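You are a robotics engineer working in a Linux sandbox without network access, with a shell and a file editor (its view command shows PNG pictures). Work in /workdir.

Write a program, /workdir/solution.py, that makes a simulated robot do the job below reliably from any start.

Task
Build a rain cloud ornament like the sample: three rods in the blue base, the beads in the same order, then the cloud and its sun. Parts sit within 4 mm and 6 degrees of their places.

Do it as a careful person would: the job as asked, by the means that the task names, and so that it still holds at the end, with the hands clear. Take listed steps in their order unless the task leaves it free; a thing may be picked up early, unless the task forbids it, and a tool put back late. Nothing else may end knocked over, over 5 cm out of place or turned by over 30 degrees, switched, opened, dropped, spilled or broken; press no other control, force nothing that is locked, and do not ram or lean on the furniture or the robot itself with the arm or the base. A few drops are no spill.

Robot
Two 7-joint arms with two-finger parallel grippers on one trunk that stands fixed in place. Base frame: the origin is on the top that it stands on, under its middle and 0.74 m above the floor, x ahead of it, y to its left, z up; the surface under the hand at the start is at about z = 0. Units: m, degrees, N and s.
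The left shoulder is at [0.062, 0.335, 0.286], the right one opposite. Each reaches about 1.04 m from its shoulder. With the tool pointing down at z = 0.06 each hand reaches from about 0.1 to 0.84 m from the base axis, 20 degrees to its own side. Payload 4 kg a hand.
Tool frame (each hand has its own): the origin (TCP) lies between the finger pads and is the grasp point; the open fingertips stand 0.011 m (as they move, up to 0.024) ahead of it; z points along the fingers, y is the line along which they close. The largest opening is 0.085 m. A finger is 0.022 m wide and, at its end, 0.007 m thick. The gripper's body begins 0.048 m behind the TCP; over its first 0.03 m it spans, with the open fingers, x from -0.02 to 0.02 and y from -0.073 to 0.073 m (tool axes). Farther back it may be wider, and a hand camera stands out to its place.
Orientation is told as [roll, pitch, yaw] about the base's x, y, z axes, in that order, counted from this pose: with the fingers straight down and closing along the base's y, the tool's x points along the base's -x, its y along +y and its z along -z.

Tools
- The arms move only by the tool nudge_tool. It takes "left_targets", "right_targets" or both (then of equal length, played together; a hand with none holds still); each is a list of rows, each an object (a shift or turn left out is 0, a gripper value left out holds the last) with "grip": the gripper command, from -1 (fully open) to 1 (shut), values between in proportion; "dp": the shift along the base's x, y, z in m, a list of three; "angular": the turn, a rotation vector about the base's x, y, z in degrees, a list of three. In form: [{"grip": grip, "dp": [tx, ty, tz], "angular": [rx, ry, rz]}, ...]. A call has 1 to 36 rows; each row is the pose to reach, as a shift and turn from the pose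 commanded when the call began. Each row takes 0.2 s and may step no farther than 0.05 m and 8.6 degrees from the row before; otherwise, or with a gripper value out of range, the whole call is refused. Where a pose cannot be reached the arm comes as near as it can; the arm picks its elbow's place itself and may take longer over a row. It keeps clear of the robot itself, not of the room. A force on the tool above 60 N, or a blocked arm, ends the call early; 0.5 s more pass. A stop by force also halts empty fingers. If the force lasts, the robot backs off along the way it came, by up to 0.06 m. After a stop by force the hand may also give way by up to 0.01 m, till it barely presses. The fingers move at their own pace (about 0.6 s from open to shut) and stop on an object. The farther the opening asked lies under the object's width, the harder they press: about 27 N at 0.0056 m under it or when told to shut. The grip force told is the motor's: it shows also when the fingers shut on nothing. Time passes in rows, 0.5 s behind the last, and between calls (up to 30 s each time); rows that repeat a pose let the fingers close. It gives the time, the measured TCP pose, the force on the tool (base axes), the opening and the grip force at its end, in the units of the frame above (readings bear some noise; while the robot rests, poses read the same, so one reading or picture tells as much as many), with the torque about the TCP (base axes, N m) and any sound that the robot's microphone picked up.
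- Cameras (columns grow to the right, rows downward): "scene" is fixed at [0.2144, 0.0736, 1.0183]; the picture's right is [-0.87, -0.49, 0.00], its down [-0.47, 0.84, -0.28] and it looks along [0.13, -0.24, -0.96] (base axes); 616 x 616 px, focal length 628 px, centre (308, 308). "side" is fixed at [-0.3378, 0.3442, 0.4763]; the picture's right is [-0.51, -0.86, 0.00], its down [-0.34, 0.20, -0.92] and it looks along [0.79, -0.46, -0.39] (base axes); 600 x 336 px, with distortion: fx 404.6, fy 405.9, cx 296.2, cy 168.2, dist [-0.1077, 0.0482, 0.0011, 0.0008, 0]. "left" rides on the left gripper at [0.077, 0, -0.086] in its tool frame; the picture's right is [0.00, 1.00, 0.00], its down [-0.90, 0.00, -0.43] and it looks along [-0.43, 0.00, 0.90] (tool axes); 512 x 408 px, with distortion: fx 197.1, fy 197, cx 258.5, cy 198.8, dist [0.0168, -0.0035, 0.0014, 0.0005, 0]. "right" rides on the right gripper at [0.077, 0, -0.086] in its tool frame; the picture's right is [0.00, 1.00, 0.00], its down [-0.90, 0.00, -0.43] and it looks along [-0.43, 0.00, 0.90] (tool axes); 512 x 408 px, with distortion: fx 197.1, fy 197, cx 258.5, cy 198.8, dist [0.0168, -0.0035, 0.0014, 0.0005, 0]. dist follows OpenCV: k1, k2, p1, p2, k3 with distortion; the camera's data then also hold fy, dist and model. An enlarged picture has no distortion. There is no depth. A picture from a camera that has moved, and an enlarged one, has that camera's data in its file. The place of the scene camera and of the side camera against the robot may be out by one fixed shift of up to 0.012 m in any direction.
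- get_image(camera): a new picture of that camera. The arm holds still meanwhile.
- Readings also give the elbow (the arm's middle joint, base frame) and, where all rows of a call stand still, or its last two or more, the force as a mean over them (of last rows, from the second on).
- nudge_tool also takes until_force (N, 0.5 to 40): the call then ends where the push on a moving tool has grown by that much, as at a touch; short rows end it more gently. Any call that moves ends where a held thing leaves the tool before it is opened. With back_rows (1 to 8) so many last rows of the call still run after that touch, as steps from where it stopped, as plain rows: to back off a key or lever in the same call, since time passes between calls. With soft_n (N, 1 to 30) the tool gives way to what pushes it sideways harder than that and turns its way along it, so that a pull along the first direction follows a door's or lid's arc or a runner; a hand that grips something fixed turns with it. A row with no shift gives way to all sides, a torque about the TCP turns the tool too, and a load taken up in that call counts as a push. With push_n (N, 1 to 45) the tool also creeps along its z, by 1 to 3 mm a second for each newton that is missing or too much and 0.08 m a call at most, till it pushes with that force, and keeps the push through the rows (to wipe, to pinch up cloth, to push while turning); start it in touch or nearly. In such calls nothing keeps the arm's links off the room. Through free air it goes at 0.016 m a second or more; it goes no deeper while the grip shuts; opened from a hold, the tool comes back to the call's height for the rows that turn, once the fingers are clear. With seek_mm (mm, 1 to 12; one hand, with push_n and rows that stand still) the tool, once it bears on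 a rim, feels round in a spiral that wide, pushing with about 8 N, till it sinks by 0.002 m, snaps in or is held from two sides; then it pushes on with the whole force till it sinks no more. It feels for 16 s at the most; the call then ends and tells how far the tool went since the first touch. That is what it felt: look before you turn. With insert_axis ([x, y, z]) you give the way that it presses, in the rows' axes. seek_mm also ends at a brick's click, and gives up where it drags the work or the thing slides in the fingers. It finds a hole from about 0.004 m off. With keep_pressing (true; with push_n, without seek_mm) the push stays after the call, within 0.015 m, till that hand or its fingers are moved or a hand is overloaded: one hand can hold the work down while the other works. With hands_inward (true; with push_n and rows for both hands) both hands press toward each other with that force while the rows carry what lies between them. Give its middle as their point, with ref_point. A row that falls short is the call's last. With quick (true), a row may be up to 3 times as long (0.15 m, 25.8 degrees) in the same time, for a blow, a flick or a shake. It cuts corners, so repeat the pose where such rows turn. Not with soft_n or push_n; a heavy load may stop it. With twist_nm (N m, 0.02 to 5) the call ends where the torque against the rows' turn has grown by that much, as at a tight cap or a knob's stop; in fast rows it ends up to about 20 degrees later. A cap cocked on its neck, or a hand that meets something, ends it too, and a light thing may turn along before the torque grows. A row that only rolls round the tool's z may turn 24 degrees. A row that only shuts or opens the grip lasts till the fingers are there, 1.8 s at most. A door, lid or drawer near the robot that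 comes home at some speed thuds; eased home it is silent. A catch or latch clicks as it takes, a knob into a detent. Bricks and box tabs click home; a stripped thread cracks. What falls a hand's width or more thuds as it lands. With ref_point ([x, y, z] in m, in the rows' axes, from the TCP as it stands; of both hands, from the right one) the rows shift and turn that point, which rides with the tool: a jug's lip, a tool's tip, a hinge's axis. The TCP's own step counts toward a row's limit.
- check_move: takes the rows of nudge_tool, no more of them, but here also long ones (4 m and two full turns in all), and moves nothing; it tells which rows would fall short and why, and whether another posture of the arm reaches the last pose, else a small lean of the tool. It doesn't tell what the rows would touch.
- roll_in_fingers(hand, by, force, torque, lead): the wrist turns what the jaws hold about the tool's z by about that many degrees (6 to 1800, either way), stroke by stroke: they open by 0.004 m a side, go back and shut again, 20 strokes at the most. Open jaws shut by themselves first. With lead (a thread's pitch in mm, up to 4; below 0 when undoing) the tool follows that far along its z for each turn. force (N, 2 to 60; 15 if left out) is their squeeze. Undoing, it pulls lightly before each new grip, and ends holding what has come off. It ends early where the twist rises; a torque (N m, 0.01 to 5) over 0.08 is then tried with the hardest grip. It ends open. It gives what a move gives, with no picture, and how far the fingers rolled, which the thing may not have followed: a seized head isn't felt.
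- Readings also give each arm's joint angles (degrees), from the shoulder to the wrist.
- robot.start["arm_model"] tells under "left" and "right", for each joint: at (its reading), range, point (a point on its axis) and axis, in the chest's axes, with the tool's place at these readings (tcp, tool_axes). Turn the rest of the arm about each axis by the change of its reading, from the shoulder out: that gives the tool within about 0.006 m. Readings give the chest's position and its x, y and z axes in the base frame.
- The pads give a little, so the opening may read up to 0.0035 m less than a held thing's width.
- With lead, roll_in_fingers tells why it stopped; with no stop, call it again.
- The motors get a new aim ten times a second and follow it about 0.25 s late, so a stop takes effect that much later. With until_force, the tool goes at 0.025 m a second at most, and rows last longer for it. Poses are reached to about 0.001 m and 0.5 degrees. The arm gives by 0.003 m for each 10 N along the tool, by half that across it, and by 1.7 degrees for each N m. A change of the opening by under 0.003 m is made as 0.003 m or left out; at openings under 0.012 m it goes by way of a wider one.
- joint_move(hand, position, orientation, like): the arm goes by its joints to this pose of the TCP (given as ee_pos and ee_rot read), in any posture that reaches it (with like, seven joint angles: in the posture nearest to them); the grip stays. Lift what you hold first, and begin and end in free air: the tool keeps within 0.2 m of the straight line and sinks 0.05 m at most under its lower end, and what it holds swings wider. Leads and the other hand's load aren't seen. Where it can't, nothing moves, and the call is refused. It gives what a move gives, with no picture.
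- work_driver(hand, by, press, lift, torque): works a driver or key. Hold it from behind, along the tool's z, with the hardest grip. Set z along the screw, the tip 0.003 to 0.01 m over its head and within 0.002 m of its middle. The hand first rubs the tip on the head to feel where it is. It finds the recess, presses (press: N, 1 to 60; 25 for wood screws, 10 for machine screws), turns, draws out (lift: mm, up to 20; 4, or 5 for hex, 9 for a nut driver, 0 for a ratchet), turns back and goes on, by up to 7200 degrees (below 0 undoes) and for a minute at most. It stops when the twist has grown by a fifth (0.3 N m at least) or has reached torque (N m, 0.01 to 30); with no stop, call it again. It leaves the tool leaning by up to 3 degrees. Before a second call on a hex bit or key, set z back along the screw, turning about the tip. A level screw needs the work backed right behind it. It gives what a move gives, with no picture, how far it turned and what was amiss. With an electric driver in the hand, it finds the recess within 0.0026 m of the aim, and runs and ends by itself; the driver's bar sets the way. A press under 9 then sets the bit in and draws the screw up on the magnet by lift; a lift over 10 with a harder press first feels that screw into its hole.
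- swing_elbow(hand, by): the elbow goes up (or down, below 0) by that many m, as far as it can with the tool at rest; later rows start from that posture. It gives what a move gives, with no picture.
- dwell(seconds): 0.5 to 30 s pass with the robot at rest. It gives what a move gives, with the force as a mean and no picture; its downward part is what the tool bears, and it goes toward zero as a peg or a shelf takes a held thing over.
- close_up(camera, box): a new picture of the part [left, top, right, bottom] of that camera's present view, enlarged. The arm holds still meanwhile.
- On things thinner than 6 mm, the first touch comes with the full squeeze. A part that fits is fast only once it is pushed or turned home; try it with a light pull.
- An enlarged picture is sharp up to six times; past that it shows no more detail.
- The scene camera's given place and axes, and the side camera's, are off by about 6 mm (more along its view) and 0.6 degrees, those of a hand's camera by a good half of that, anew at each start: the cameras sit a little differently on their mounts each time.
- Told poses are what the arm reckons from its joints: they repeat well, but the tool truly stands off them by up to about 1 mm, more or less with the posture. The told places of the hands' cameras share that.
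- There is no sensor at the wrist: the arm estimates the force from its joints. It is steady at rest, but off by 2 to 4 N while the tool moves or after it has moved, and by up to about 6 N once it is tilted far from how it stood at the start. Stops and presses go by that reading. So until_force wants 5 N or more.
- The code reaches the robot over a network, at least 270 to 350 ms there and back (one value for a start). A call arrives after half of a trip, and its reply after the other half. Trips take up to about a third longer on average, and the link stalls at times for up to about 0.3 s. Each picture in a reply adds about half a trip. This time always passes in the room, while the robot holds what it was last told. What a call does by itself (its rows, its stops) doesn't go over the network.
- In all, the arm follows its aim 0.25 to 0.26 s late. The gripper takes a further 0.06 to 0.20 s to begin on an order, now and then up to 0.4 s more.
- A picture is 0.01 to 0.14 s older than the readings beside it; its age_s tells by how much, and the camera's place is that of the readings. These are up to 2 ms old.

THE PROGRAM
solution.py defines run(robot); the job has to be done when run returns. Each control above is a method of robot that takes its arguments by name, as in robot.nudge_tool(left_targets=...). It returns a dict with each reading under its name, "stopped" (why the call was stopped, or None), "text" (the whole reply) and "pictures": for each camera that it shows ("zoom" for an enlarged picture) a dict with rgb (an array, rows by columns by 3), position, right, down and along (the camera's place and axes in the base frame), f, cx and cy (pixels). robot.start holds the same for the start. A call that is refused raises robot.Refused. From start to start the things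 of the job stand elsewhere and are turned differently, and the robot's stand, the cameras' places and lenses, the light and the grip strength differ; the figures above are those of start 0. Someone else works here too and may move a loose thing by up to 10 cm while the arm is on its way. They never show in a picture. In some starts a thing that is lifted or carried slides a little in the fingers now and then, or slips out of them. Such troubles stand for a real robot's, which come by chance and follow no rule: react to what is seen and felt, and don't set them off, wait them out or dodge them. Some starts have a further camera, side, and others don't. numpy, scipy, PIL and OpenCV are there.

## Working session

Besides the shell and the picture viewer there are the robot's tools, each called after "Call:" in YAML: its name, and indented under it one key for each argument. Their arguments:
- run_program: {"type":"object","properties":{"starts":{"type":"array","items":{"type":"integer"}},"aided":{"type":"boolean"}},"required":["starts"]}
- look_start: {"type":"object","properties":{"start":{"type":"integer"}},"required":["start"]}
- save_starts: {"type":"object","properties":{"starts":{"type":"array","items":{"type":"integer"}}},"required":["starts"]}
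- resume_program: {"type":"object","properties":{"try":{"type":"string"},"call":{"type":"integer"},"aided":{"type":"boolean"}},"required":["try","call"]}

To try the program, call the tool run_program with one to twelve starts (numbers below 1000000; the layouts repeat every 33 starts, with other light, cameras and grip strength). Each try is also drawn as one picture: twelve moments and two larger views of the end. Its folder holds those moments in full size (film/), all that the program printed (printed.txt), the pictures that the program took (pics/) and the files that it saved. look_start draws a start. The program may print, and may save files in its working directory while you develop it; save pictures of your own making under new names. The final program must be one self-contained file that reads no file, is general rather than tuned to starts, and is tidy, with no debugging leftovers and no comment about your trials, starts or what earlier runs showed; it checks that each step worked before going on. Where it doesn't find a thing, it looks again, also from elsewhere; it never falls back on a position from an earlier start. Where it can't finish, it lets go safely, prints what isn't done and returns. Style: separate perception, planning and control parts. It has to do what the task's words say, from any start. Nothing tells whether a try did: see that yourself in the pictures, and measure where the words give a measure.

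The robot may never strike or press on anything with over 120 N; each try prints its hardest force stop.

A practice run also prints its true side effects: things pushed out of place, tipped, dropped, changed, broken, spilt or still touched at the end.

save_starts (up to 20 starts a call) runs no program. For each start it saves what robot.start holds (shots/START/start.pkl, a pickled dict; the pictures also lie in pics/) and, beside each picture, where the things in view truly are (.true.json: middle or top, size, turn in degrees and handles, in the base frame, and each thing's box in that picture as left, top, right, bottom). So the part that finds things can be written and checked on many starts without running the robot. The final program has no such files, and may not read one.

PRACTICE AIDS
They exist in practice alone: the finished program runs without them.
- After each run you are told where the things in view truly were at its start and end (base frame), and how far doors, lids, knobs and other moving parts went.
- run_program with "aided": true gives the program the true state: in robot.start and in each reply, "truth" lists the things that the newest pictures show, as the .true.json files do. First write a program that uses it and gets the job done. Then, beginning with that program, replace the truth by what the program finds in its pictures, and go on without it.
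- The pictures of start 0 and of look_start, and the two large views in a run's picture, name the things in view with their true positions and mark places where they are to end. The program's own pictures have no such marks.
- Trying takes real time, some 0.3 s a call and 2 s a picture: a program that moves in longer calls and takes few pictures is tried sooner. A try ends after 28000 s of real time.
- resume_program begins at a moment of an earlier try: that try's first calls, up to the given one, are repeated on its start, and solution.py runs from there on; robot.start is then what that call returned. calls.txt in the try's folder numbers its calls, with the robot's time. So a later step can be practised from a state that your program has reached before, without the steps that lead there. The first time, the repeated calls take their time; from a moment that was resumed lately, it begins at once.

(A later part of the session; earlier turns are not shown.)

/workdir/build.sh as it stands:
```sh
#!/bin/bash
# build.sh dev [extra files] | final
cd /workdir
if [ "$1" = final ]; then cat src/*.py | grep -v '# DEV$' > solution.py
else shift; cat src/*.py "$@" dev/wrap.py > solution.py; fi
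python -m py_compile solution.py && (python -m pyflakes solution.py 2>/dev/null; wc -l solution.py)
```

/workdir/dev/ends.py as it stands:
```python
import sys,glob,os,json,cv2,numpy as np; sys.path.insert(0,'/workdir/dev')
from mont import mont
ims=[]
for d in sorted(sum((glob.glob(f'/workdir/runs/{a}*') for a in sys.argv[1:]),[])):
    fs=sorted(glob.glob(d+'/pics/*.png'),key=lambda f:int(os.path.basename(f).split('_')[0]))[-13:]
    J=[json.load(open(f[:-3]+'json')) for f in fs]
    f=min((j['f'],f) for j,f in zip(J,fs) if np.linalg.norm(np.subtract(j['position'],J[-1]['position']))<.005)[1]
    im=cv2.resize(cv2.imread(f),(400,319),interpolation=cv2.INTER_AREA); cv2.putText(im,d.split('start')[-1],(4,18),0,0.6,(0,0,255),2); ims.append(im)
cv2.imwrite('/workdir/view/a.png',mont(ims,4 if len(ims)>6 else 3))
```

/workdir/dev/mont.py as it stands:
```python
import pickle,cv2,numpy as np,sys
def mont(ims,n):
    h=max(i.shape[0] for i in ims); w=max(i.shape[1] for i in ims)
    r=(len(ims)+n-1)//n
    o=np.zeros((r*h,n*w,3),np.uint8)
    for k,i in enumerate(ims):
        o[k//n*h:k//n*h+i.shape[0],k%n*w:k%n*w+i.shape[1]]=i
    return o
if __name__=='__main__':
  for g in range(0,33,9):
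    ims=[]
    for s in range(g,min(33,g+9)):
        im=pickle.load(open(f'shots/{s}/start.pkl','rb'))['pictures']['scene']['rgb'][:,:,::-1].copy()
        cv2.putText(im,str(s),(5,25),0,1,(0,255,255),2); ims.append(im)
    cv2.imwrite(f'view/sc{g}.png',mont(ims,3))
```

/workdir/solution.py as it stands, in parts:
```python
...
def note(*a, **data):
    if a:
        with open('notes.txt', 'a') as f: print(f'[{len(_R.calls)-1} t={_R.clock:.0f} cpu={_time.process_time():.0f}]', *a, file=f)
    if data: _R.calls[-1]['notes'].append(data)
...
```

Call:
run_program:
  starts: [408,1194,1024,1142,1091,1088,1154,1082,1006,1011,1059,1058]

```text
start 408: the program ran to its end; ended at 612 s after 382 calls; force stops 0; side effects: none; picture: runs/057_start408/film.png
truly, at the start (base frame, m): ornament base middle [0.229, -0.226, 0.015], turned 8.0 degrees; raindrop bead middle [0.38, -0.115, 0.014], turned -71.0 degrees; raindrop bead middle [0.471, 0.184, 0.014], turned 117.0 degrees; raindrop bead middle [0.238, 0.094, 0.026], turned -79.0 degrees; raindrop bead middle [0.272, -0.104, 0.014], turned -57.0 degrees; raindrop bead middle [0.417, -0.032, 0.014], turned 66.0 degrees; raindrop bead middle [0.371, -0.002, 0.014], turned 83.0 degrees; raindrop bead middle [0.459, 0.059, 0.014], turned -122.0 degrees; raindrop bead middle [0.206, -0.14, 0.014], turned -82.0 degrees; raindrop bead middle [0.348, -0.253, 0.014], turned -24.0 degrees; brass rod middle [0.361, -0.373, 0.076], turned -119.0 degrees; brass rod middle [0.34, -0.412, 0.076], turned -119.0 degrees; brass rod middle [0.318, -0.451, 0.076], turned -119.0 degrees; plywood cloud middle [0.47, -0.377, 0.029], turned -31.0 degrees; plywood sun middle [0.269, -0.447, 0.039], turned -119.0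 degrees; rod holder middle [0.291, -0.397, 0.02], turned -119.0 degrees
truly, at the end (base frame, m): ornament base middle [0.229, -0.226, 0.015], turned 8.0 degrees; raindrop bead middle [0.23, -0.227, 0.071], turned -95.0 degrees; raindrop bead middle [0.271, -0.22, 0.044], turned 82.0 degrees; raindrop bead middle [0.271, -0.22, 0.071], turned -136.0 degrees; raindrop bead middle [0.229, -0.226, 0.044], turned -54.0 degrees; raindrop bead middle [0.188, -0.233, 0.044], turned 80.0 degrees; raindrop bead middle [0.188, -0.232, 0.071], turned 93.0 degrees; raindrop bead middle [0.23, -0.226, 0.098], turned -127.0 degrees; raindrop bead middle [0.189, -0.232, 0.098], turned -87.0 degrees; raindrop bead middle [0.272, -0.221, 0.098], turned -45.0 degrees; brass rod middle [0.23, -0.226, 0.072], turned -112.0 degrees; brass rod middle [0.188, -0.232, 0.072], turned -114.0 degrees; brass rod middle [0.271, -0.22, 0.072], turned -67.0 degrees; plywood cloud middle [0.232, -0.226, 0.151], turned 8.0 degrees; plywood sun middle [0.273, -0.22, 0.172], turned -172.0 degrees; bead board middle [0.231, 0.072, 0.01], turned -61.0 degrees
The ornament is built.

start 1194: the program ran to its end; ended at 671 s after 395 calls; force stops 0; side effects: none; picture: runs/057_start1194/film.png
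truly, at the start (base frame, m): ornament base middle [0.364, 0.104, 0.015], turned 164.0 degrees; raindrop bead middle [-0.051, 0.066, 0.014], turned 40.0 degrees; raindrop bead middle [0.192, 0.145, 0.014], turned -178.0 degrees; raindrop bead middle [0.064, 0.185, 0.014], turned -168.0 degrees; raindrop bead middle [0.319, -0.06, 0.014], turned -44.0 degrees; raindrop bead middle [-0.028, 0.109, 0.014], turned -21.0 degrees; raindrop bead middle [0.164, -0.018, 0.014], turned 118.0 degrees; raindrop bead middle [0.425, -0.077, 0.014], turned -115.0 degrees; raindrop bead middle [0.177, 0.069, 0.026], turned 61.0 degrees; raindrop bead middle [0.218, -0.157, 0.014], turned 129.0 degrees; brass rod middle [0.411, -0.174, 0.076], turned -34.0 degrees; brass rod middle [0.448, -0.2, 0.076], turned -34.0 degrees; brass rod middle [0.485, -0.225, 0.076], turned -34.0 degrees; plywood cloud middle [0.294, -0.379, 0.029], turned -47.0 degrees; plywood sun middle [0.476, -0.273, 0.039], turned -34.0 degrees; rod holder middle [0.428, -0.247, 0.02], turned -34.0 degrees
truly, at the end (base frame, m): ornament base middle [0.364, 0.104, 0.015], turned 164.0 degrees; raindrop bead middle [0.324, 0.116, 0.098], turned 141.0 degrees; raindrop bead middle [0.405, 0.093, 0.071], turned 140.0 degrees; raindrop bead middle [0.324, 0.116, 0.071], turned -136.0 degrees; raindrop bead middle [0.405, 0.093, 0.098], turned -53.0 degrees; raindrop bead middle [0.405, 0.093, 0.044], turned -61.0 degrees; raindrop bead middle [0.324, 0.116, 0.044], turned 98.0 degrees; raindrop bead middle [0.365, 0.105, 0.098], turned -98.0 degrees; raindrop bead middle [0.364, 0.104, 0.044], turned 10.0 degrees; raindrop bead middle [0.365, 0.105, 0.071], turned 166.0 degrees; brass rod middle [0.364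, 0.104, 0.072], turned -14.0 degrees; brass rod middle [0.405, 0.093, 0.072], turned -14.0 degrees; brass rod middle [0.324, 0.116, 0.072], turned -16.0 degrees; plywood cloud middle [0.364, 0.105, 0.151], turned 164.0 degrees; plywood sun middle [0.325, 0.116, 0.172], turned -15.0 degrees; bead board middle [0.103, 0.088, 0.01], turned -45.0 degrees
Setback: the fingers met something on their way to the blue bead.
The ornament is built.

start 1024: the program ran to its end; ended at 665 s after 399 calls; force stops 0; side effects: none; picture: runs/057_start1024/film.png
truly, at the start (base frame, m): ornament base middle [0.391, -0.145, 0.015], turned -36.0 degrees; raindrop bead middle [0.245, -0.187, 0.014], turned 167.0 degrees; raindrop bead middle [0.353, -0.025, 0.014], turned 105.0 degrees; raindrop bead middle [0.27, -0.057, 0.014], turned -169.0 degrees; raindrop bead middle [0.184, 0.048, 0.026], turned -94.0 degrees; raindrop bead middle [0.431, -0.07, 0.014], turned 165.0 degrees; raindrop bead middle [0.332, 0.018, 0.014], turned 140.0 degrees; raindrop bead middle [0.18, 0.195, 0.01], turned -145.0 degrees; raindrop bead middle [0.303, -0.24, 0.014], turned -60.0 degrees; raindrop bead middle [0.067, 0.07, 0.014], turned 48.0 degrees; brass rod middle [0.527, -0.28, 0.076], turned -68.0 degrees; brass rod middle [0.544, -0.322, 0.076], turned -68.0 degrees; brass rod middle [0.561, -0.364, 0.076], turned -68.0 degrees; plywood cloud middle [0.616, -0.201, 0.029], turned -79.0 degrees; plywood sun middle [0.527, -0.399, 0.039], turned -68.0 degrees; rod holder middle [0.502, -0.35, 0.02], turned -68.0 degrees
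truly, at the end (base frame, m): ornament base middle [0.391, -0.145, 0.015], turned -36.0 degrees; raindrop bead middle [0.392, -0.145, 0.071], turned 176.0 degrees; raindrop bead middle [0.392, -0.146, 0.098], turned 83.0 degrees; raindrop bead middle [0.357, -0.122, 0.098], turned -131.0 degrees; raindrop bead middle [0.425, -0.17, 0.071], turned -149.0 degrees; raindrop bead middle [0.357, -0.121, 0.044], turned -160.0 degrees; raindrop bead middle [0.357, -0.122, 0.071], turned 141.0 degrees; raindrop bead middle [0.426, -0.17, 0.044], turned -102.0 degrees; raindrop bead middle [0.391, -0.146, 0.044], turned -1.0 degrees; raindrop bead middle [0.426, -0.17, 0.098], turned -42.0 degrees; brass rod middle [0.391, -0.146, 0.072], turned -21.0 degrees; brass rod middle [0.357, -0.121, 0.072], turned -35.0 degrees; brass rod middle [0.425, -0.17, 0.072], turned -52.0 degrees; plywood cloud middle [0.392, -0.146, 0.151], turned -36.0 degrees; plywood sun middle [0.426, -0.17, 0.172], turned -37.0 degrees; rod holder middle [0.501, -0.35, 0.02], turned -68.0 degrees
The ornament is built.

start 1142: the program ran to its end; ended at 624 s after 368 calls; force stops 0; side effects: none; picture: runs/057_start1142/film.png
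truly, at the start (base frame, m): ornament base middle [0.312, -0.095, 0.015], turned 105.0 degrees; raindrop bead middle [0.281, 0.217, 0.026], turned -16.0 degrees; raindrop bead middle [0.303, 0.302, 0.014], turned -6.0 degrees; raindrop bead middle [0.188, -0.028, 0.014], turned 15.0 degrees; raindrop bead middle [0.399, -0.127, 0.014], turned 141.0 degrees; raindrop bead middle [0.41, 0.287, 0.014], turned -101.0 degrees; raindrop bead middle [0.376, 0.336, 0.014], turned -115.0 degrees; raindrop bead middle [0.228, 0.309, 0.014], turned 37.0 degrees; raindrop bead middle [0.435, 0.006, 0.014], turned -121.0 degrees; raindrop bead middle [0.445, -0.072, 0.014], turned -33.0 degrees; brass rod middle [0.444, -0.259, 0.076], turned -107.0 degrees; brass rod middle [0.43, -0.302, 0.076], turned -107.0 degrees; brass rod middle [0.417, -0.345, 0.076], turned -107.0 degrees; plywood cloud middle [0.171, -0.233, 0.029], turned -95.0 degrees; plywood sun middle [0.369, -0.351, 0.039], turned -107.0 degrees; sample ornament middle [0.611, -0.278, 0.121], turned -60.0 degrees
truly, at the end (base frame, m): ornament base middle [0.312, -0.095, 0.015], turned 105.0 degrees; raindrop bead middle [0.323, -0.135, 0.044], turned -16.0 degrees; raindrop bead middle [0.323, -0.135, 0.071], turned 10.0 degrees; raindrop bead middle [0.323, -0.135, 0.098], turned 32.0 degrees; raindrop bead middle [0.301, -0.054, 0.071], turned -176.0 degrees; raindrop bead middle [0.301, -0.054, 0.098], turned -53.0 degrees; raindrop bead middle [0.301, -0.054, 0.044], turned -61.0 degrees; raindrop bead middle [0.312, -0.095, 0.098], turned 27.0 degrees; raindrop bead middle [0.312, -0.095, 0.044], turned -103.0 degrees; raindrop bead middle [0.312, -0.095, 0.071], turned 2.0 degrees; brass rod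 middle [0.323, -0.135, 0.072], turned -45.0 degrees; brass rod middle [0.312, -0.095, 0.072], turned -59.0 degrees; brass rod middle [0.301, -0.054, 0.072], turned -44.0 degrees; plywood cloud middle [0.312, -0.094, 0.151], turned 105.0 degrees; plywood sun middle [0.301, -0.054, 0.172], turned -75.0 degrees; rod holder middle [0.38, -0.297, 0.02], turned -107.0 degrees
The ornament is built.

start 1091: the program ran to its end; ended at 677 s after 402 calls; force stops 0; side effects: none; picture: runs/057_start1091/film.png
truly, at the start (base frame, m): ornament base middle [0.232, -0.126, 0.015], turned 131.0 degrees; raindrop bead middle [0.418, 0.103, 0.014], turned 164.0 degrees; raindrop bead middle [0.302, -0.009, 0.014], turned -105.0 degrees; raindrop bead middle [0.12, 0.188, 0.01], turned 159.0 degrees; raindrop bead middle [0.428, 0.039, 0.014], turned -101.0 degrees; raindrop bead middle [0.354, -0.082, 0.014], turned 106.0 degrees; raindrop bead middle [0.417, -0.14, 0.014], turned 40.0 degrees; raindrop bead middle [0.422, -0.055, 0.014], turned -52.0 degrees; raindrop bead middle [0.425, 0.173, 0.014], turned -84.0 degrees; raindrop bead middle [0.335, 0.251, 0.014], turned -76.0 degrees; brass rod middle [0.255, -0.28, 0.076], turned -98.0 degrees; brass rod middle [0.249, -0.325, 0.076], turned -98.0 degrees; brass rod middle [0.243, -0.37, 0.076], turned -98.0 degrees; plywood cloud middle [0.375, -0.273, 0.029], turned 61.0 degrees; plywood sun middle [0.196, -0.383, 0.039], turned -98.0 degrees; sample ornament middle [0.578, -0.121, 0.121], turned -72.0 degrees
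truly, at the end (base frame, m): ornament base middle [0.232, -0.126, 0.015], turned 131.0 degrees; raindrop bead middle [0.259, -0.158, 0.044], turned 147.0 degrees; raindrop bead middle [0.204, -0.095, 0.044], turned -110.0 degrees; raindrop bead middle [0.204, -0.095, 0.071], turned 11.0 degrees; raindrop bead middle [0.232, -0.127, 0.044], turned -96.0 degrees; raindrop bead middle [0.232, -0.126, 0.071], turned 84.0 degrees; raindrop bead middle [0.233, -0.127, 0.098], turned 40.0 degrees; raindrop bead middle [0.259, -0.158, 0.071], turned -41.0 degrees; raindrop bead middle [0.26, -0.159, 0.098], turned -136.0 degrees; raindrop bead middle [0.204, -0.096, 0.098], turned -114.0 degrees; brass rod middle [0.232, -0.127, 0.072], turned -94.0 degrees; brass rod middle [0.26, -0.158, 0.072], turned -94.0 degrees; brass rod middle [0.204, -0.095, 0.072], turned -102.0 degrees; plywood cloud middle [0.232, -0.127, 0.151], turned 131.0 degrees; plywood sun middle [0.206, -0.096, 0.172], turned -48.0 degrees; bead board middle [0.165, 0.096, 0.01], turned -72.0 degrees
The ornament is built.

start 1088: the program ran to its end; ended at 751 s after 403 calls; force stops 0; side effects: none; picture: runs/057_start1088/film.png
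truly, at the start (base frame, m): ornament base middle [0.275, 0.004, 0.015], turned -162.0 degrees; raindrop bead middle [0.172, 0.158, 0.014], turned -157.0 degrees; raindrop bead middle [-0.027, 0.273, 0.014], turned 95.0 degrees; raindrop bead middle [0.032, 0.159, 0.026], turned -79.0 degrees; raindrop bead middle [-0.123, 0.147, 0.014], turned 148.0 degrees; raindrop bead middle [-0.074, 0.218, 0.01], turned 158.0 degrees; raindrop bead middle [0.105, 0.052, 0.014], turned 7.0 degrees; raindrop bead middle [-0.1, 0.224, 0.014], turned 39.0 degrees; raindrop bead middle [0.122, -0.028, 0.014], turned -106.0 degrees; raindrop bead middle [0.156, 0.105, 0.014], turned 37.0 degrees; brass rod middle [0.307, -0.139, 0.076], turned -34.0 degrees; brass rod middle [0.344, -0.165, 0.076], turned -34.0 degrees; brass rod middle [0.381, -0.19, 0.076], turned -34.0 degrees; plywood cloud middle [0.467, -0.124, 0.029], turned 7.0 degrees; plywood sun middle [0.372, -0.238, 0.039], turned -34.0 degrees; rod holder middle [0.324, -0.211, 0.02], turned -34.0 degrees
truly, at the end (base frame, m): ornament base middle [0.275, 0.004, 0.015], turned -162.0 degrees; raindrop bead middle [0.315, 0.017, 0.044], turned -155.0 degrees; raindrop bead middle [0.235, -0.009, 0.044], turned -38.0 degrees; raindrop bead middle [0.275, 0.004, 0.044], turned -88.0 degrees; raindrop bead middle [0.235, -0.009, 0.071], turned 169.0 degrees; raindrop bead middle [0.235, -0.008, 0.098], turned -34.0 degrees; raindrop bead middle [0.276, 0.005, 0.098], turned -47.0 degrees; raindrop bead middle [0.315, 0.017, 0.071], turned 54.0 degrees; raindrop bead middle [0.315, 0.018, 0.098], turned -124.0 degrees; raindrop bead middle [0.275, 0.004, 0.071], turned 20.0 degrees; brass rod middle [0.235,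 -0.009, 0.072], turned -24.0 degrees; brass rod middle [0.315, 0.017, 0.072], turned 3.0 degrees; brass rod middle [0.275, 0.004, 0.072], turned 18.0 degrees; plywood cloud middle [0.275, 0.004, 0.151], turned -162.0 degrees; plywood sun middle [0.236, -0.008, 0.172], turned 19.0 degrees; sample ornament middle [0.494, 0.082, 0.121], turned -56.0 degrees
The ornament is built.

start 1154: the program ran to its end; ended at 733 s after 403 calls; force stops 0; side effects: none; picture: runs/057_start1154/film.png
truly, at the start (base frame, m): ornament base middle [0.275, 0.004, 0.015], turned -162.0 degrees; raindrop bead middle [0.172, 0.158, 0.014], turned -157.0 degrees; raindrop bead middle [-0.027, 0.273, 0.014], turned 95.0 degrees; raindrop bead middle [0.032, 0.159, 0.026], turned -79.0 degrees; raindrop bead middle [-0.123, 0.147, 0.014], turned 148.0 degrees; raindrop bead middle [-0.074, 0.218, 0.01], turned 158.0 degrees; raindrop bead middle [0.105, 0.052, 0.014], turned 7.0 degrees; raindrop bead middle [-0.1, 0.224, 0.014], turned 39.0 degrees; raindrop bead middle [0.122, -0.028, 0.014], turned -106.0 degrees; raindrop bead middle [0.156, 0.105, 0.014], turned 37.0 degrees; brass rod middle [0.307, -0.139, 0.076], turned -34.0 degrees; brass rod middle [0.344, -0.165, 0.076], turned -34.0 degrees; brass rod middle [0.381, -0.19, 0.076], turned -34.0 degrees; plywood cloud middle [0.467, -0.124, 0.029], turned 7.0 degrees; plywood sun middle [0.372, -0.238, 0.039], turned -34.0 degrees; rod holder middle [0.324, -0.211, 0.02], turned -34.0 degrees
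truly, at the end (base frame, m): ornament base middle [0.275, 0.004, 0.015], turned -162.0 degrees; raindrop bead middle [0.315, 0.017, 0.044], turned -157.0 degrees; raindrop bead middle [0.235, -0.009, 0.044], turned -38.0 degrees; raindrop bead middle [0.276, 0.004, 0.044], turned -43.0 degrees; raindrop bead middle [0.235, -0.009, 0.071], turned 159.0 degrees; raindrop bead middle [0.235, -0.009, 0.098], turned -19.0 degrees; raindrop bead middle [0.276, 0.005, 0.098], turned -49.0 degrees; raindrop bead middle [0.316, 0.017, 0.071], turned 41.0 degrees; raindrop bead middle [0.315, 0.018, 0.098], turned -125.0 degrees; raindrop bead middle [0.275, 0.004, 0.071], turned 24.0 degrees; brass rod middle [0.235, -0.009, 0.072], turned -29.0 degrees; brass rod middle [0.315, 0.017, 0.072], turned 3.0 degrees; brass rod middle [0.275, 0.004, 0.072], turned 18.0 degrees; plywood cloud middle [0.275, 0.004, 0.151], turned -162.0 degrees; plywood sun middle [0.236, -0.008, 0.172], turned 19.0 degrees; sample ornament middle [0.494, 0.082, 0.121], turned -56.0 degrees
The ornament is built.

start 1082: the program ran to its end; ended at 642 s after 381 calls; force stops 0; side effects: none; picture: runs/057_start1082/film.png
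truly, at the start (base frame, m): ornament base middle [0.385, -0.209, 0.015], turned -169.0 degrees; raindrop bead middle [0.34, 0.214, 0.014], turned -130.0 degrees; raindrop bead middle [0.205, 0.166, 0.014], turned 172.0 degrees; raindrop bead middle [0.25, -0.07, 0.026], turned 65.0 degrees; raindrop bead middle [0.426, 0.012, 0.014], turned -89.0 degrees; raindrop bead middle [0.214, -0.118, 0.014], turned -5.0 degrees; raindrop bead middle [0.158, 0.017, 0.026], turned -129.0 degrees; raindrop bead middle [0.355, -0.087, 0.014], turned -91.0 degrees; raindrop bead middle [0.403, -0.065, 0.014], turned -99.0 degrees; raindrop bead middle [0.427, 0.224, 0.014], turned -163.0 degrees; brass rod middle [0.244, -0.229, 0.076], turned -85.0 degrees; brass rod middle [0.248, -0.274, 0.076], turned -85.0 degrees; brass rod middle [0.252, -0.318, 0.076], turned -85.0 degrees; plywood cloud middle [0.46, -0.441, 0.029], turned 84.0 degrees; plywood sun middle [0.209, -0.342, 0.039], turned -85.0 degrees; sample ornament middle [0.632, -0.239, 0.121], turned -101.0 degrees
truly, at the end (base frame, m): ornament base middle [0.385, -0.209, 0.015], turned -169.0 degrees; raindrop bead middle [0.426, -0.2, 0.044], turned 165.0 degrees; raindrop bead middle [0.344, -0.217, 0.044], turned 47.0 degrees; raindrop bead middle [0.344, -0.217, 0.071], turned 114.0 degrees; raindrop bead middle [0.426, -0.201, 0.098], turned -89.0 degrees; raindrop bead middle [0.344, -0.217, 0.098], turned 63.0 degrees; raindrop bead middle [0.426, -0.2, 0.071], turned -79.0 degrees; raindrop bead middle [0.386, -0.209, 0.098], turned -89.0 degrees; raindrop bead middle [0.385, -0.209, 0.044], turned -95.0 degrees; raindrop bead middle [0.386, -0.209, 0.071], turned 166.0 degrees; brass rod middle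 [0.385, -0.209, 0.072], turned -79.0 degrees; brass rod middle [0.426, -0.201, 0.072], turned -49.0 degrees; brass rod middle [0.344, -0.217, 0.072], turned -51.0 degrees; plywood cloud middle [0.385, -0.209, 0.151], turned -169.0 degrees; plywood sun middle [0.345, -0.217, 0.172], turned 11.0 degrees; bead board middle [0.221, -0.029, 0.01], turned -91.0 degrees
The ornament is built.

start 1006: the program ran to its end; ended at 774 s after 435 calls; force stops 0; side effects: none; picture: runs/057_start1006/film.png
truly, at the start (base frame, m): ornament base middle [0.419, -0.116, 0.015], turned -25.0 degrees; raindrop bead middle [0.281, 0.21, 0.014], turned -62.0 degrees; raindrop bead middle [0.471, -0.012, 0.014], turned -69.0 degrees; raindrop bead middle [0.371, 0.218, 0.014], turned 82.0 degrees; raindrop bead middle [0.187, 0.024, 0.026], turned -157.0 degrees; raindrop bead middle [0.211, -0.196, 0.014], turned -46.0 degrees; raindrop bead middle [0.233, 0.142, 0.014], turned -30.0 degrees; raindrop bead middle [0.22, 0.195, 0.014], turned -55.0 degrees; raindrop bead middle [0.313, -0.022, 0.011], turned 55.0 degrees; raindrop bead middle [0.246, -0.117, 0.014], turned -92.0 degrees; brass rod middle [0.326, -0.337, 0.076], turned -120.0 degrees; brass rod middle [0.304, -0.376, 0.076], turned -120.0 degrees; brass rod middle [0.281, -0.415, 0.076], turned -120.0 degrees; plywood cloud middle [0.462, -0.277, 0.029], turned -111.0 degrees; plywood sun middle [0.232, -0.41, 0.039], turned -120.0 degrees; sample ornament middle [0.617, -0.216, 0.121], turned -63.0 degrees
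truly, at the end (base frame, m): ornament base middle [0.419, -0.116, 0.015], turned -25.0 degrees; raindrop bead middle [0.381, -0.098, 0.044], turned -19.0 degrees; raindrop bead middle [0.419, -0.117, 0.098], turned -76.0 degrees; raindrop bead middle [0.419, -0.116, 0.044], turned 92.0 degrees; raindrop bead middle [0.382, -0.098, 0.098], turned -144.0 degrees; raindrop bead middle [0.419, -0.117, 0.071], turned -31.0 degrees; raindrop bead middle [0.381, -0.099, 0.071], turned -11.0 degrees; raindrop bead middle [0.457, -0.134, 0.044], turned -69.0 degrees; raindrop bead middle [0.457, -0.134, 0.071], turned -140.0 degrees; raindrop bead middle [0.457, -0.135, 0.098], turned -110.0 degrees; brass rod middle [0.419, -0.116, 0.072], turned -86.0 degrees; brass rod middle [0.457, -0.134, 0.072], turned -85.0 degrees; brass rod middle [0.381, -0.098, 0.072], turned -84.0 degrees; plywood cloud middle [0.421, -0.117, 0.151], turned -25.0 degrees; plywood sun middle [0.458, -0.134, 0.172], turned -25.0 degrees; sample ornament middle [0.617, -0.216, 0.121], turned -63.0 degrees
Setback: the rod is not where it was.
Setback: the fingers did not close on the white bead.
Setback: the right arm was stopped on its way.
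The right hand has lost the cloud.
The ornament is built.

start 1011: the program ran to its end; ended at 592 s after 382 calls; force stops 0; side effects: none; picture: runs/057_start1011/film.png
truly, at the start (base frame, m): ornament base middle [0.415, -0.189, 0.015], turned -170.0 degrees; raindrop bead middle [0.309, -0.03, 0.014], turned -16.0 degrees; raindrop bead middle [0.446, 0.147, 0.014], turned -81.0 degrees; raindrop bead middle [0.289, -0.076, 0.014], turned 64.0 degrees; raindrop bead middle [0.265, -0.147, 0.014], turned 147.0 degrees; raindrop bead middle [0.411, -0.081, 0.014], turned 34.0 degrees; raindrop bead middle [0.197, -0.203, 0.014], turned -67.0 degrees; raindrop bead middle [0.451, -0.287, 0.014], turned -180.0 degrees; raindrop bead middle [0.361, 0.171, 0.026], turned -134.0 degrees; raindrop bead middle [0.361, -0.013, 0.014], turned -76.0 degrees; brass rod middle [0.285, -0.299, 0.076], turned -69.0 degrees; brass rod middle [0.301, -0.341, 0.076], turned -69.0 degrees; brass rod middle [0.316, -0.383, 0.076], turned -69.0 degrees; plywood cloud middle [0.521, -0.382, 0.029], turned 54.0 degrees; plywood sun middle [0.281, -0.417, 0.039], turned -69.0 degrees; sample ornament middle [0.631, -0.153, 0.121], turned -105.0 degrees
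truly, at the end (base frame, m): ornament base middle [0.415, -0.189, 0.015], turned -170.0 degrees; raindrop bead middle [0.374, -0.196, 0.098], turned 24.0 degrees; raindrop bead middle [0.415, -0.188, 0.098], turned -100.0 degrees; raindrop bead middle [0.457, -0.182, 0.098], turned 27.0 degrees; raindrop bead middle [0.373, -0.196, 0.071], turned -177.0 degrees; raindrop bead middle [0.415, -0.188, 0.071], turned -5.0 degrees; raindrop bead middle [0.374, -0.196, 0.044], turned -39.0 degrees; raindrop bead middle [0.457, -0.181, 0.071], turned -148.0 degrees; raindrop bead middle [0.415, -0.189, 0.044], turned 175.0 degrees; raindrop bead middle [0.456, -0.182, 0.044], turned -106.0 degrees; brass rod middle [0.373, -0.196, 0.072], turned -64.0 degrees; brass rod middle [0.456, -0.181, 0.072], turned -22.0 degrees; brass rod middle [0.415, -0.189, 0.072], turned -21.0 degrees; plywood cloud middle [0.414, -0.189, 0.151], turned -170.0 degrees; plywood sun middle [0.374, -0.195, 0.172], turned 10.0 degrees; bead board middle [0.319, 0.103, 0.01], turned -82.0 degrees
Setback: the cloud did not come along.
The right hand has lost the cloud.
The ornament is built.

start 1059: the program ran to its end; ended at 686 s after 388 calls; force stops 0; side effects: none; picture: runs/057_start1059/film.png
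truly, at the start (base frame, m): ornament base middle [0.191, 0.15, 0.015], turned 3.0 degrees; raindrop bead middle [0.391, 0.209, 0.014], turned -73.0 degrees; raindrop bead middle [0.274, 0.332, 0.026], turned 165.0 degrees; raindrop bead middle [0.421, 0.298, 0.014], turned -14.0 degrees; raindrop bead middle [0.4, 0.438, 0.014], turned 160.0 degrees; raindrop bead middle [0.294, 0.476, 0.014], turned -79.0 degrees; raindrop bead middle [0.339, 0.46, 0.014], turned 18.0 degrees; raindrop bead middle [0.176, 0.412, 0.014], turned -41.0 degrees; raindrop bead middle [0.413, 0.166, 0.014], turned -88.0 degrees; raindrop bead middle [0.222, 0.475, 0.014], turned -59.0 degrees; brass rod middle [0.219, -0.008, 0.076], turned -61.0 degrees; brass rod middle [0.241, -0.047, 0.076], turned -61.0 degrees; brass rod middle [0.263, -0.087, 0.076], turned -61.0 degrees; plywood cloud middle [0.447, -0.152, 0.029], turned 89.0 degrees; plywood sun middle [0.233, -0.126, 0.039], turned -61.0 degrees; sample ornament middle [0.586, 0.096, 0.121], turned -80.0 degrees
truly, at the end (base frame, m): ornament base middle [0.191, 0.15, 0.015], turned 3.0 degrees; raindrop bead middle [0.191, 0.15, 0.071], turned -76.0 degrees; raindrop bead middle [0.191, 0.151, 0.098], turned -164.0 degrees; raindrop bead middle [0.149, 0.149, 0.098], turned -55.0 degrees; raindrop bead middle [0.232, 0.153, 0.071], turned -139.0 degrees; raindrop bead middle [0.234, 0.153, 0.098], turned -5.0 degrees; raindrop bead middle [0.233, 0.153, 0.044], turned 87.0 degrees; raindrop bead middle [0.149, 0.148, 0.071], turned 17.0 degrees; raindrop bead middle [0.191, 0.15, 0.044], turned -134.0 degrees; raindrop bead middle [0.149, 0.148, 0.044], turned -167.0 degrees; brass rod middle [0.191, 0.15, 0.072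], turned -56.0 degrees; brass rod middle [0.149, 0.148, 0.072], turned -57.0 degrees; brass rod middle [0.233, 0.153, 0.072], turned -55.0 degrees; plywood cloud middle [0.192, 0.151, 0.151], turned 3.0 degrees; plywood sun middle [0.233, 0.153, 0.172], turned 3.0 degrees; rod holder middle [0.202, -0.08, 0.02], turned -61.0 degrees
Setback: the fingers did not close on the teal bead.
The ornament is built.

start 1058: the program ran to its end; ended at 759 s after 407 calls; force stops 0; side effects: none; picture: runs/057_start1058/film.png
truly, at the start (base frame, m): ornament base middle [0.232, -0.126, 0.015], turned 131.0 degrees; raindrop bead middle [0.418, 0.103, 0.014], turned 164.0 degrees; raindrop bead middle [0.302, -0.009, 0.014], turned -105.0 degrees; raindrop bead middle [0.12, 0.188, 0.01], turned 159.0 degrees; raindrop bead middle [0.428, 0.039, 0.014], turned -101.0 degrees; raindrop bead middle [0.354, -0.082, 0.014], turned 106.0 degrees; raindrop bead middle [0.417, -0.14, 0.014], turned 40.0 degrees; raindrop bead middle [0.422, -0.055, 0.014], turned -52.0 degrees; raindrop bead middle [0.425, 0.173, 0.014], turned -84.0 degrees; raindrop bead middle [0.335, 0.251, 0.014], turned -76.0 degrees; brass rod middle [0.255, -0.28, 0.076], turned -98.0 degrees; brass rod middle [0.249, -0.325, 0.076], turned -98.0 degrees; brass rod middle [0.243, -0.37, 0.076], turned -98.0 degrees; plywood cloud middle [0.375, -0.273, 0.029], turned 61.0 degrees; plywood sun middle [0.196, -0.383, 0.039], turned -98.0 degrees; sample ornament middle [0.578, -0.121, 0.121], turned -72.0 degrees
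truly, at the end (base frame, m): ornament base middle [0.232, -0.126, 0.015], turned 131.0 degrees; raindrop bead middle [0.259, -0.158, 0.044], turned 124.0 degrees; raindrop bead middle [0.26, -0.159, 0.071], turned -109.0 degrees; raindrop bead middle [0.204, -0.095, 0.071], turned 15.0 degrees; raindrop bead middle [0.232, -0.126, 0.044], turned -99.0 degrees; raindrop bead middle [0.231, -0.126, 0.071], turned 86.0 degrees; raindrop bead middle [0.204, -0.095, 0.044], turned 72.0 degrees; raindrop bead middle [0.232, -0.127, 0.098], turned -40.0 degrees; raindrop bead middle [0.259, -0.159, 0.098], turned -129.0 degrees; raindrop bead middle [0.204, -0.096, 0.098], turned -117.0 degrees; brass rod middle [0.232, -0.127, 0.072], turned -93.0 degrees; brass rod middle [0.259, -0.158, 0.072], turned -93.0 degrees; brass rod middle [0.204, -0.095, 0.072], turned -86.0 degrees; plywood cloud middle [0.231, -0.127, 0.151], turned 131.0 degrees; plywood sun middle [0.204, -0.096, 0.172], turned -49.0 degrees; bead board middle [0.165, 0.096, 0.01], turned -72.0 degrees
The ornament is built.
```

```bash
cd /workdir && cp /tmp/final_046.py solution.py && python dev/ends.py 057 && grep -H -E "REPLACED|NO ROUTE|REFUSED" runs/057*/notes.txt | sed 's/runs.057_//;s/.notes.txt//' | cut -c1-170; echo; grep -E "holder|measure rod|mouth rod 0.[0-3]" runs/057_start1006/notes.txt | cut -c1-110 | head -16; echo; grep -h -B7 "met something" runs/057_start1194/notes.txt | cut -c1-200
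```

```text
start1024:[391 t=647 cpu=59] REFUSED joint_move it found no way there; nothing moved
start1058:[29 t=32 cpu=8] REPLACED holder 0.57 0.7 388 [ -3.7 -17.4   0.5] [ 0.   0.1 -0. ]
start1082:[364 t=609 cpu=34] REFUSED joint_move it found no way there; nothing moved
start1088:[266 t=457 cpu=31] REFUSED joint_move it found no way there; nothing moved

[24 t=34 cpu=8] scan left missing ['sample', 'base', 'holder', 'cloud', 'sun', 'rod'] 9
[28 t=34 cpu=10]   large holder 0.82 0.84 1.0
[30 t=34 cpu=11]   in holder rod 0.89 39
[30 t=34 cpu=11]   in holder rod 0.87 38
[30 t=34 cpu=11]   in holder rod 0.88 38
[30 t=34 cpu=11]   in holder sun 0.57 201
[42 t=78 cpu=14]   near holder 0.48 220 [0.4 0.6 0. ]
[55 t=109 cpu=15]   near holder 0.8 212 [0.5 0.  1.2]
[56 t=109 cpu=15] measure rod 0.87 35 [-0.6  0.8  0.1] z 8.8 lean 0
[79 t=144 cpu=16]   near holder 0.87 269 [0.5 0.5 0.8]
[80 t=144 cpu=16] measure rod 0.49 36 [-1.   0.2  0.1] z 8.7 lean 0
[84 t=148 cpu=17]   near holder 0.9 270 [-0.5  0.3  0.1]
[85 t=148 cpu=17]   in holder rod 0.09 39
[85 t=148 cpu=17]   in holder rod 0.89 39
[88 t=154 cpu=18]   near holder 0.93 276 [-0.1  0.3 -0.4]
[89 t=154 cpu=18] measure rod 0.81 36 [-0.6  1.7  0. ] z 8.6 lean 0

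[298 t=484 cpu=32] measure base 0.91 77 [-0.   0.1  0.3] z 1.0 lean 0
[299 t=484 cpu=32] mouth rod 0.57 38 [-0.1 -0.7  0. ]
[303 t=493 cpu=32] insert teal bead lift 30 depth 50.7 short 0.3 True
[306 t=496 cpu=32] seated? teal bead 0.86 54 [-0.3 -0.6 -0.5] [ 0.5  0.3 -0. ]
[306 t=496 cpu=32] PLAN blue bead right 8.9 slant 24 open 0.034 [-51.1  66.3  12.2]
[311 t=510 cpu=33]   near board 0.84 53 [ 0.   0.3 -0.4]
[312 t=510 cpu=33] measure blue bead 0.92 77 [0.3 1.  0.8] z 0.5 lean 1
[314 t=514 cpu=33] SETBACK the fingers met something on their way to the blue bead
```

View /workdir/view/a.png

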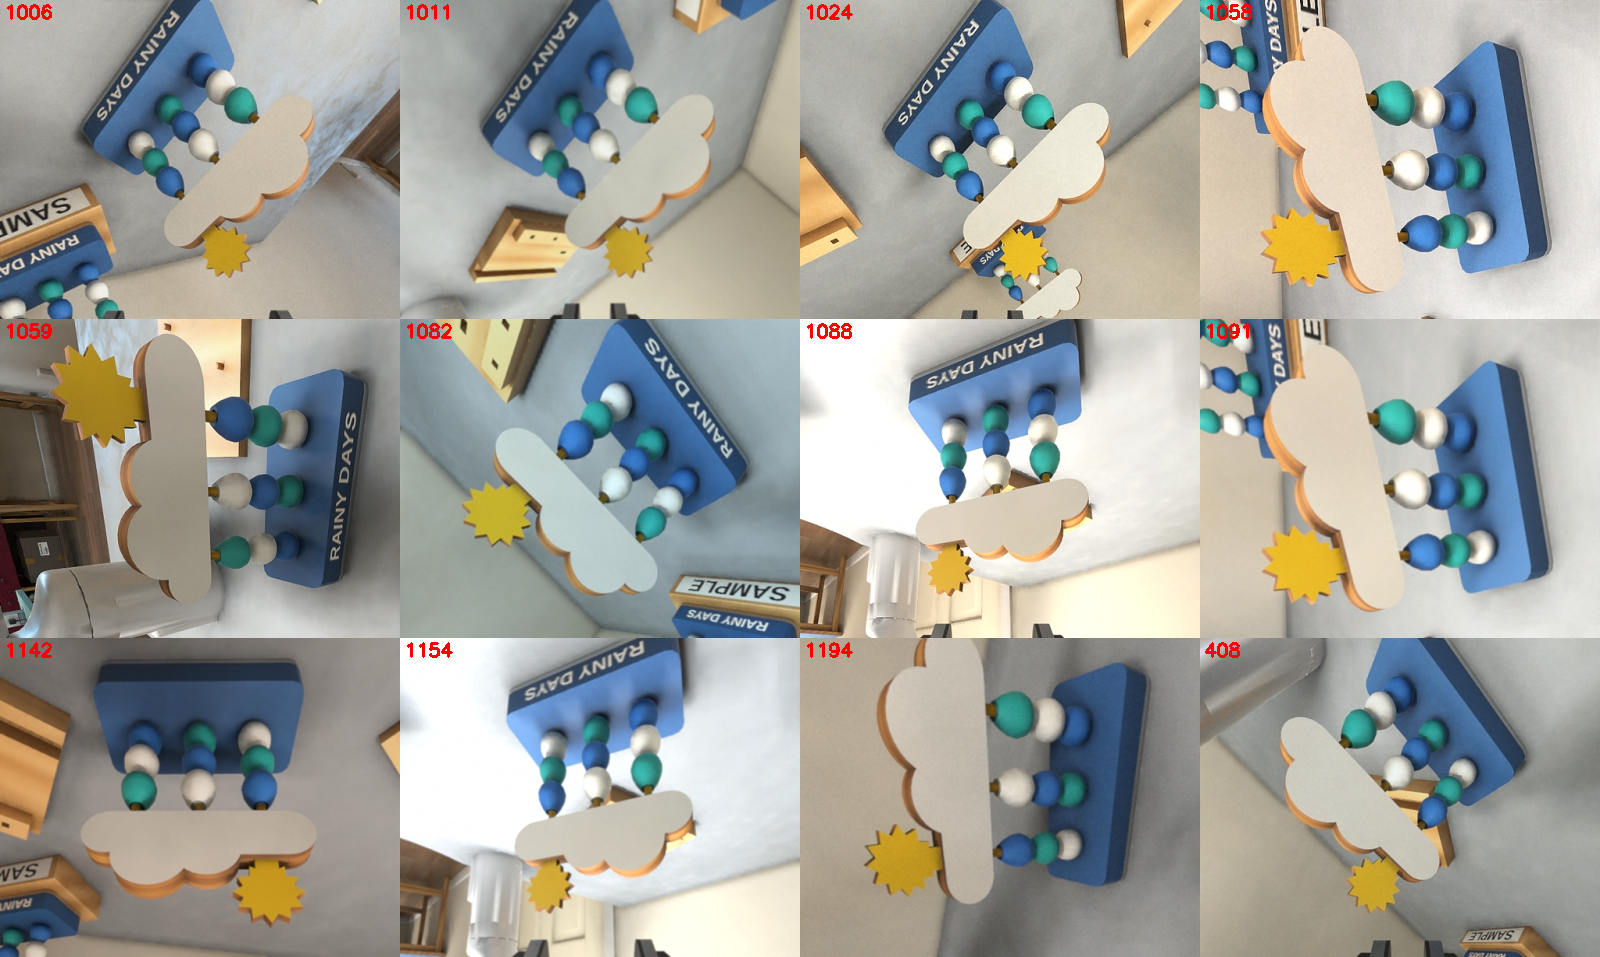

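```bash
cd /workdir && ./build.sh final && cmp solution.py /tmp/final_046.py && md5sum solution.py && grep -c "note(\|DEV\|open(.*['\"]" solution.py; awk 'length>120' solution.py | wc -l
```

```text
2364 solution.py
42470d4284cb56b2b2cdca7c6ab09c7a  solution.py
0
0
```

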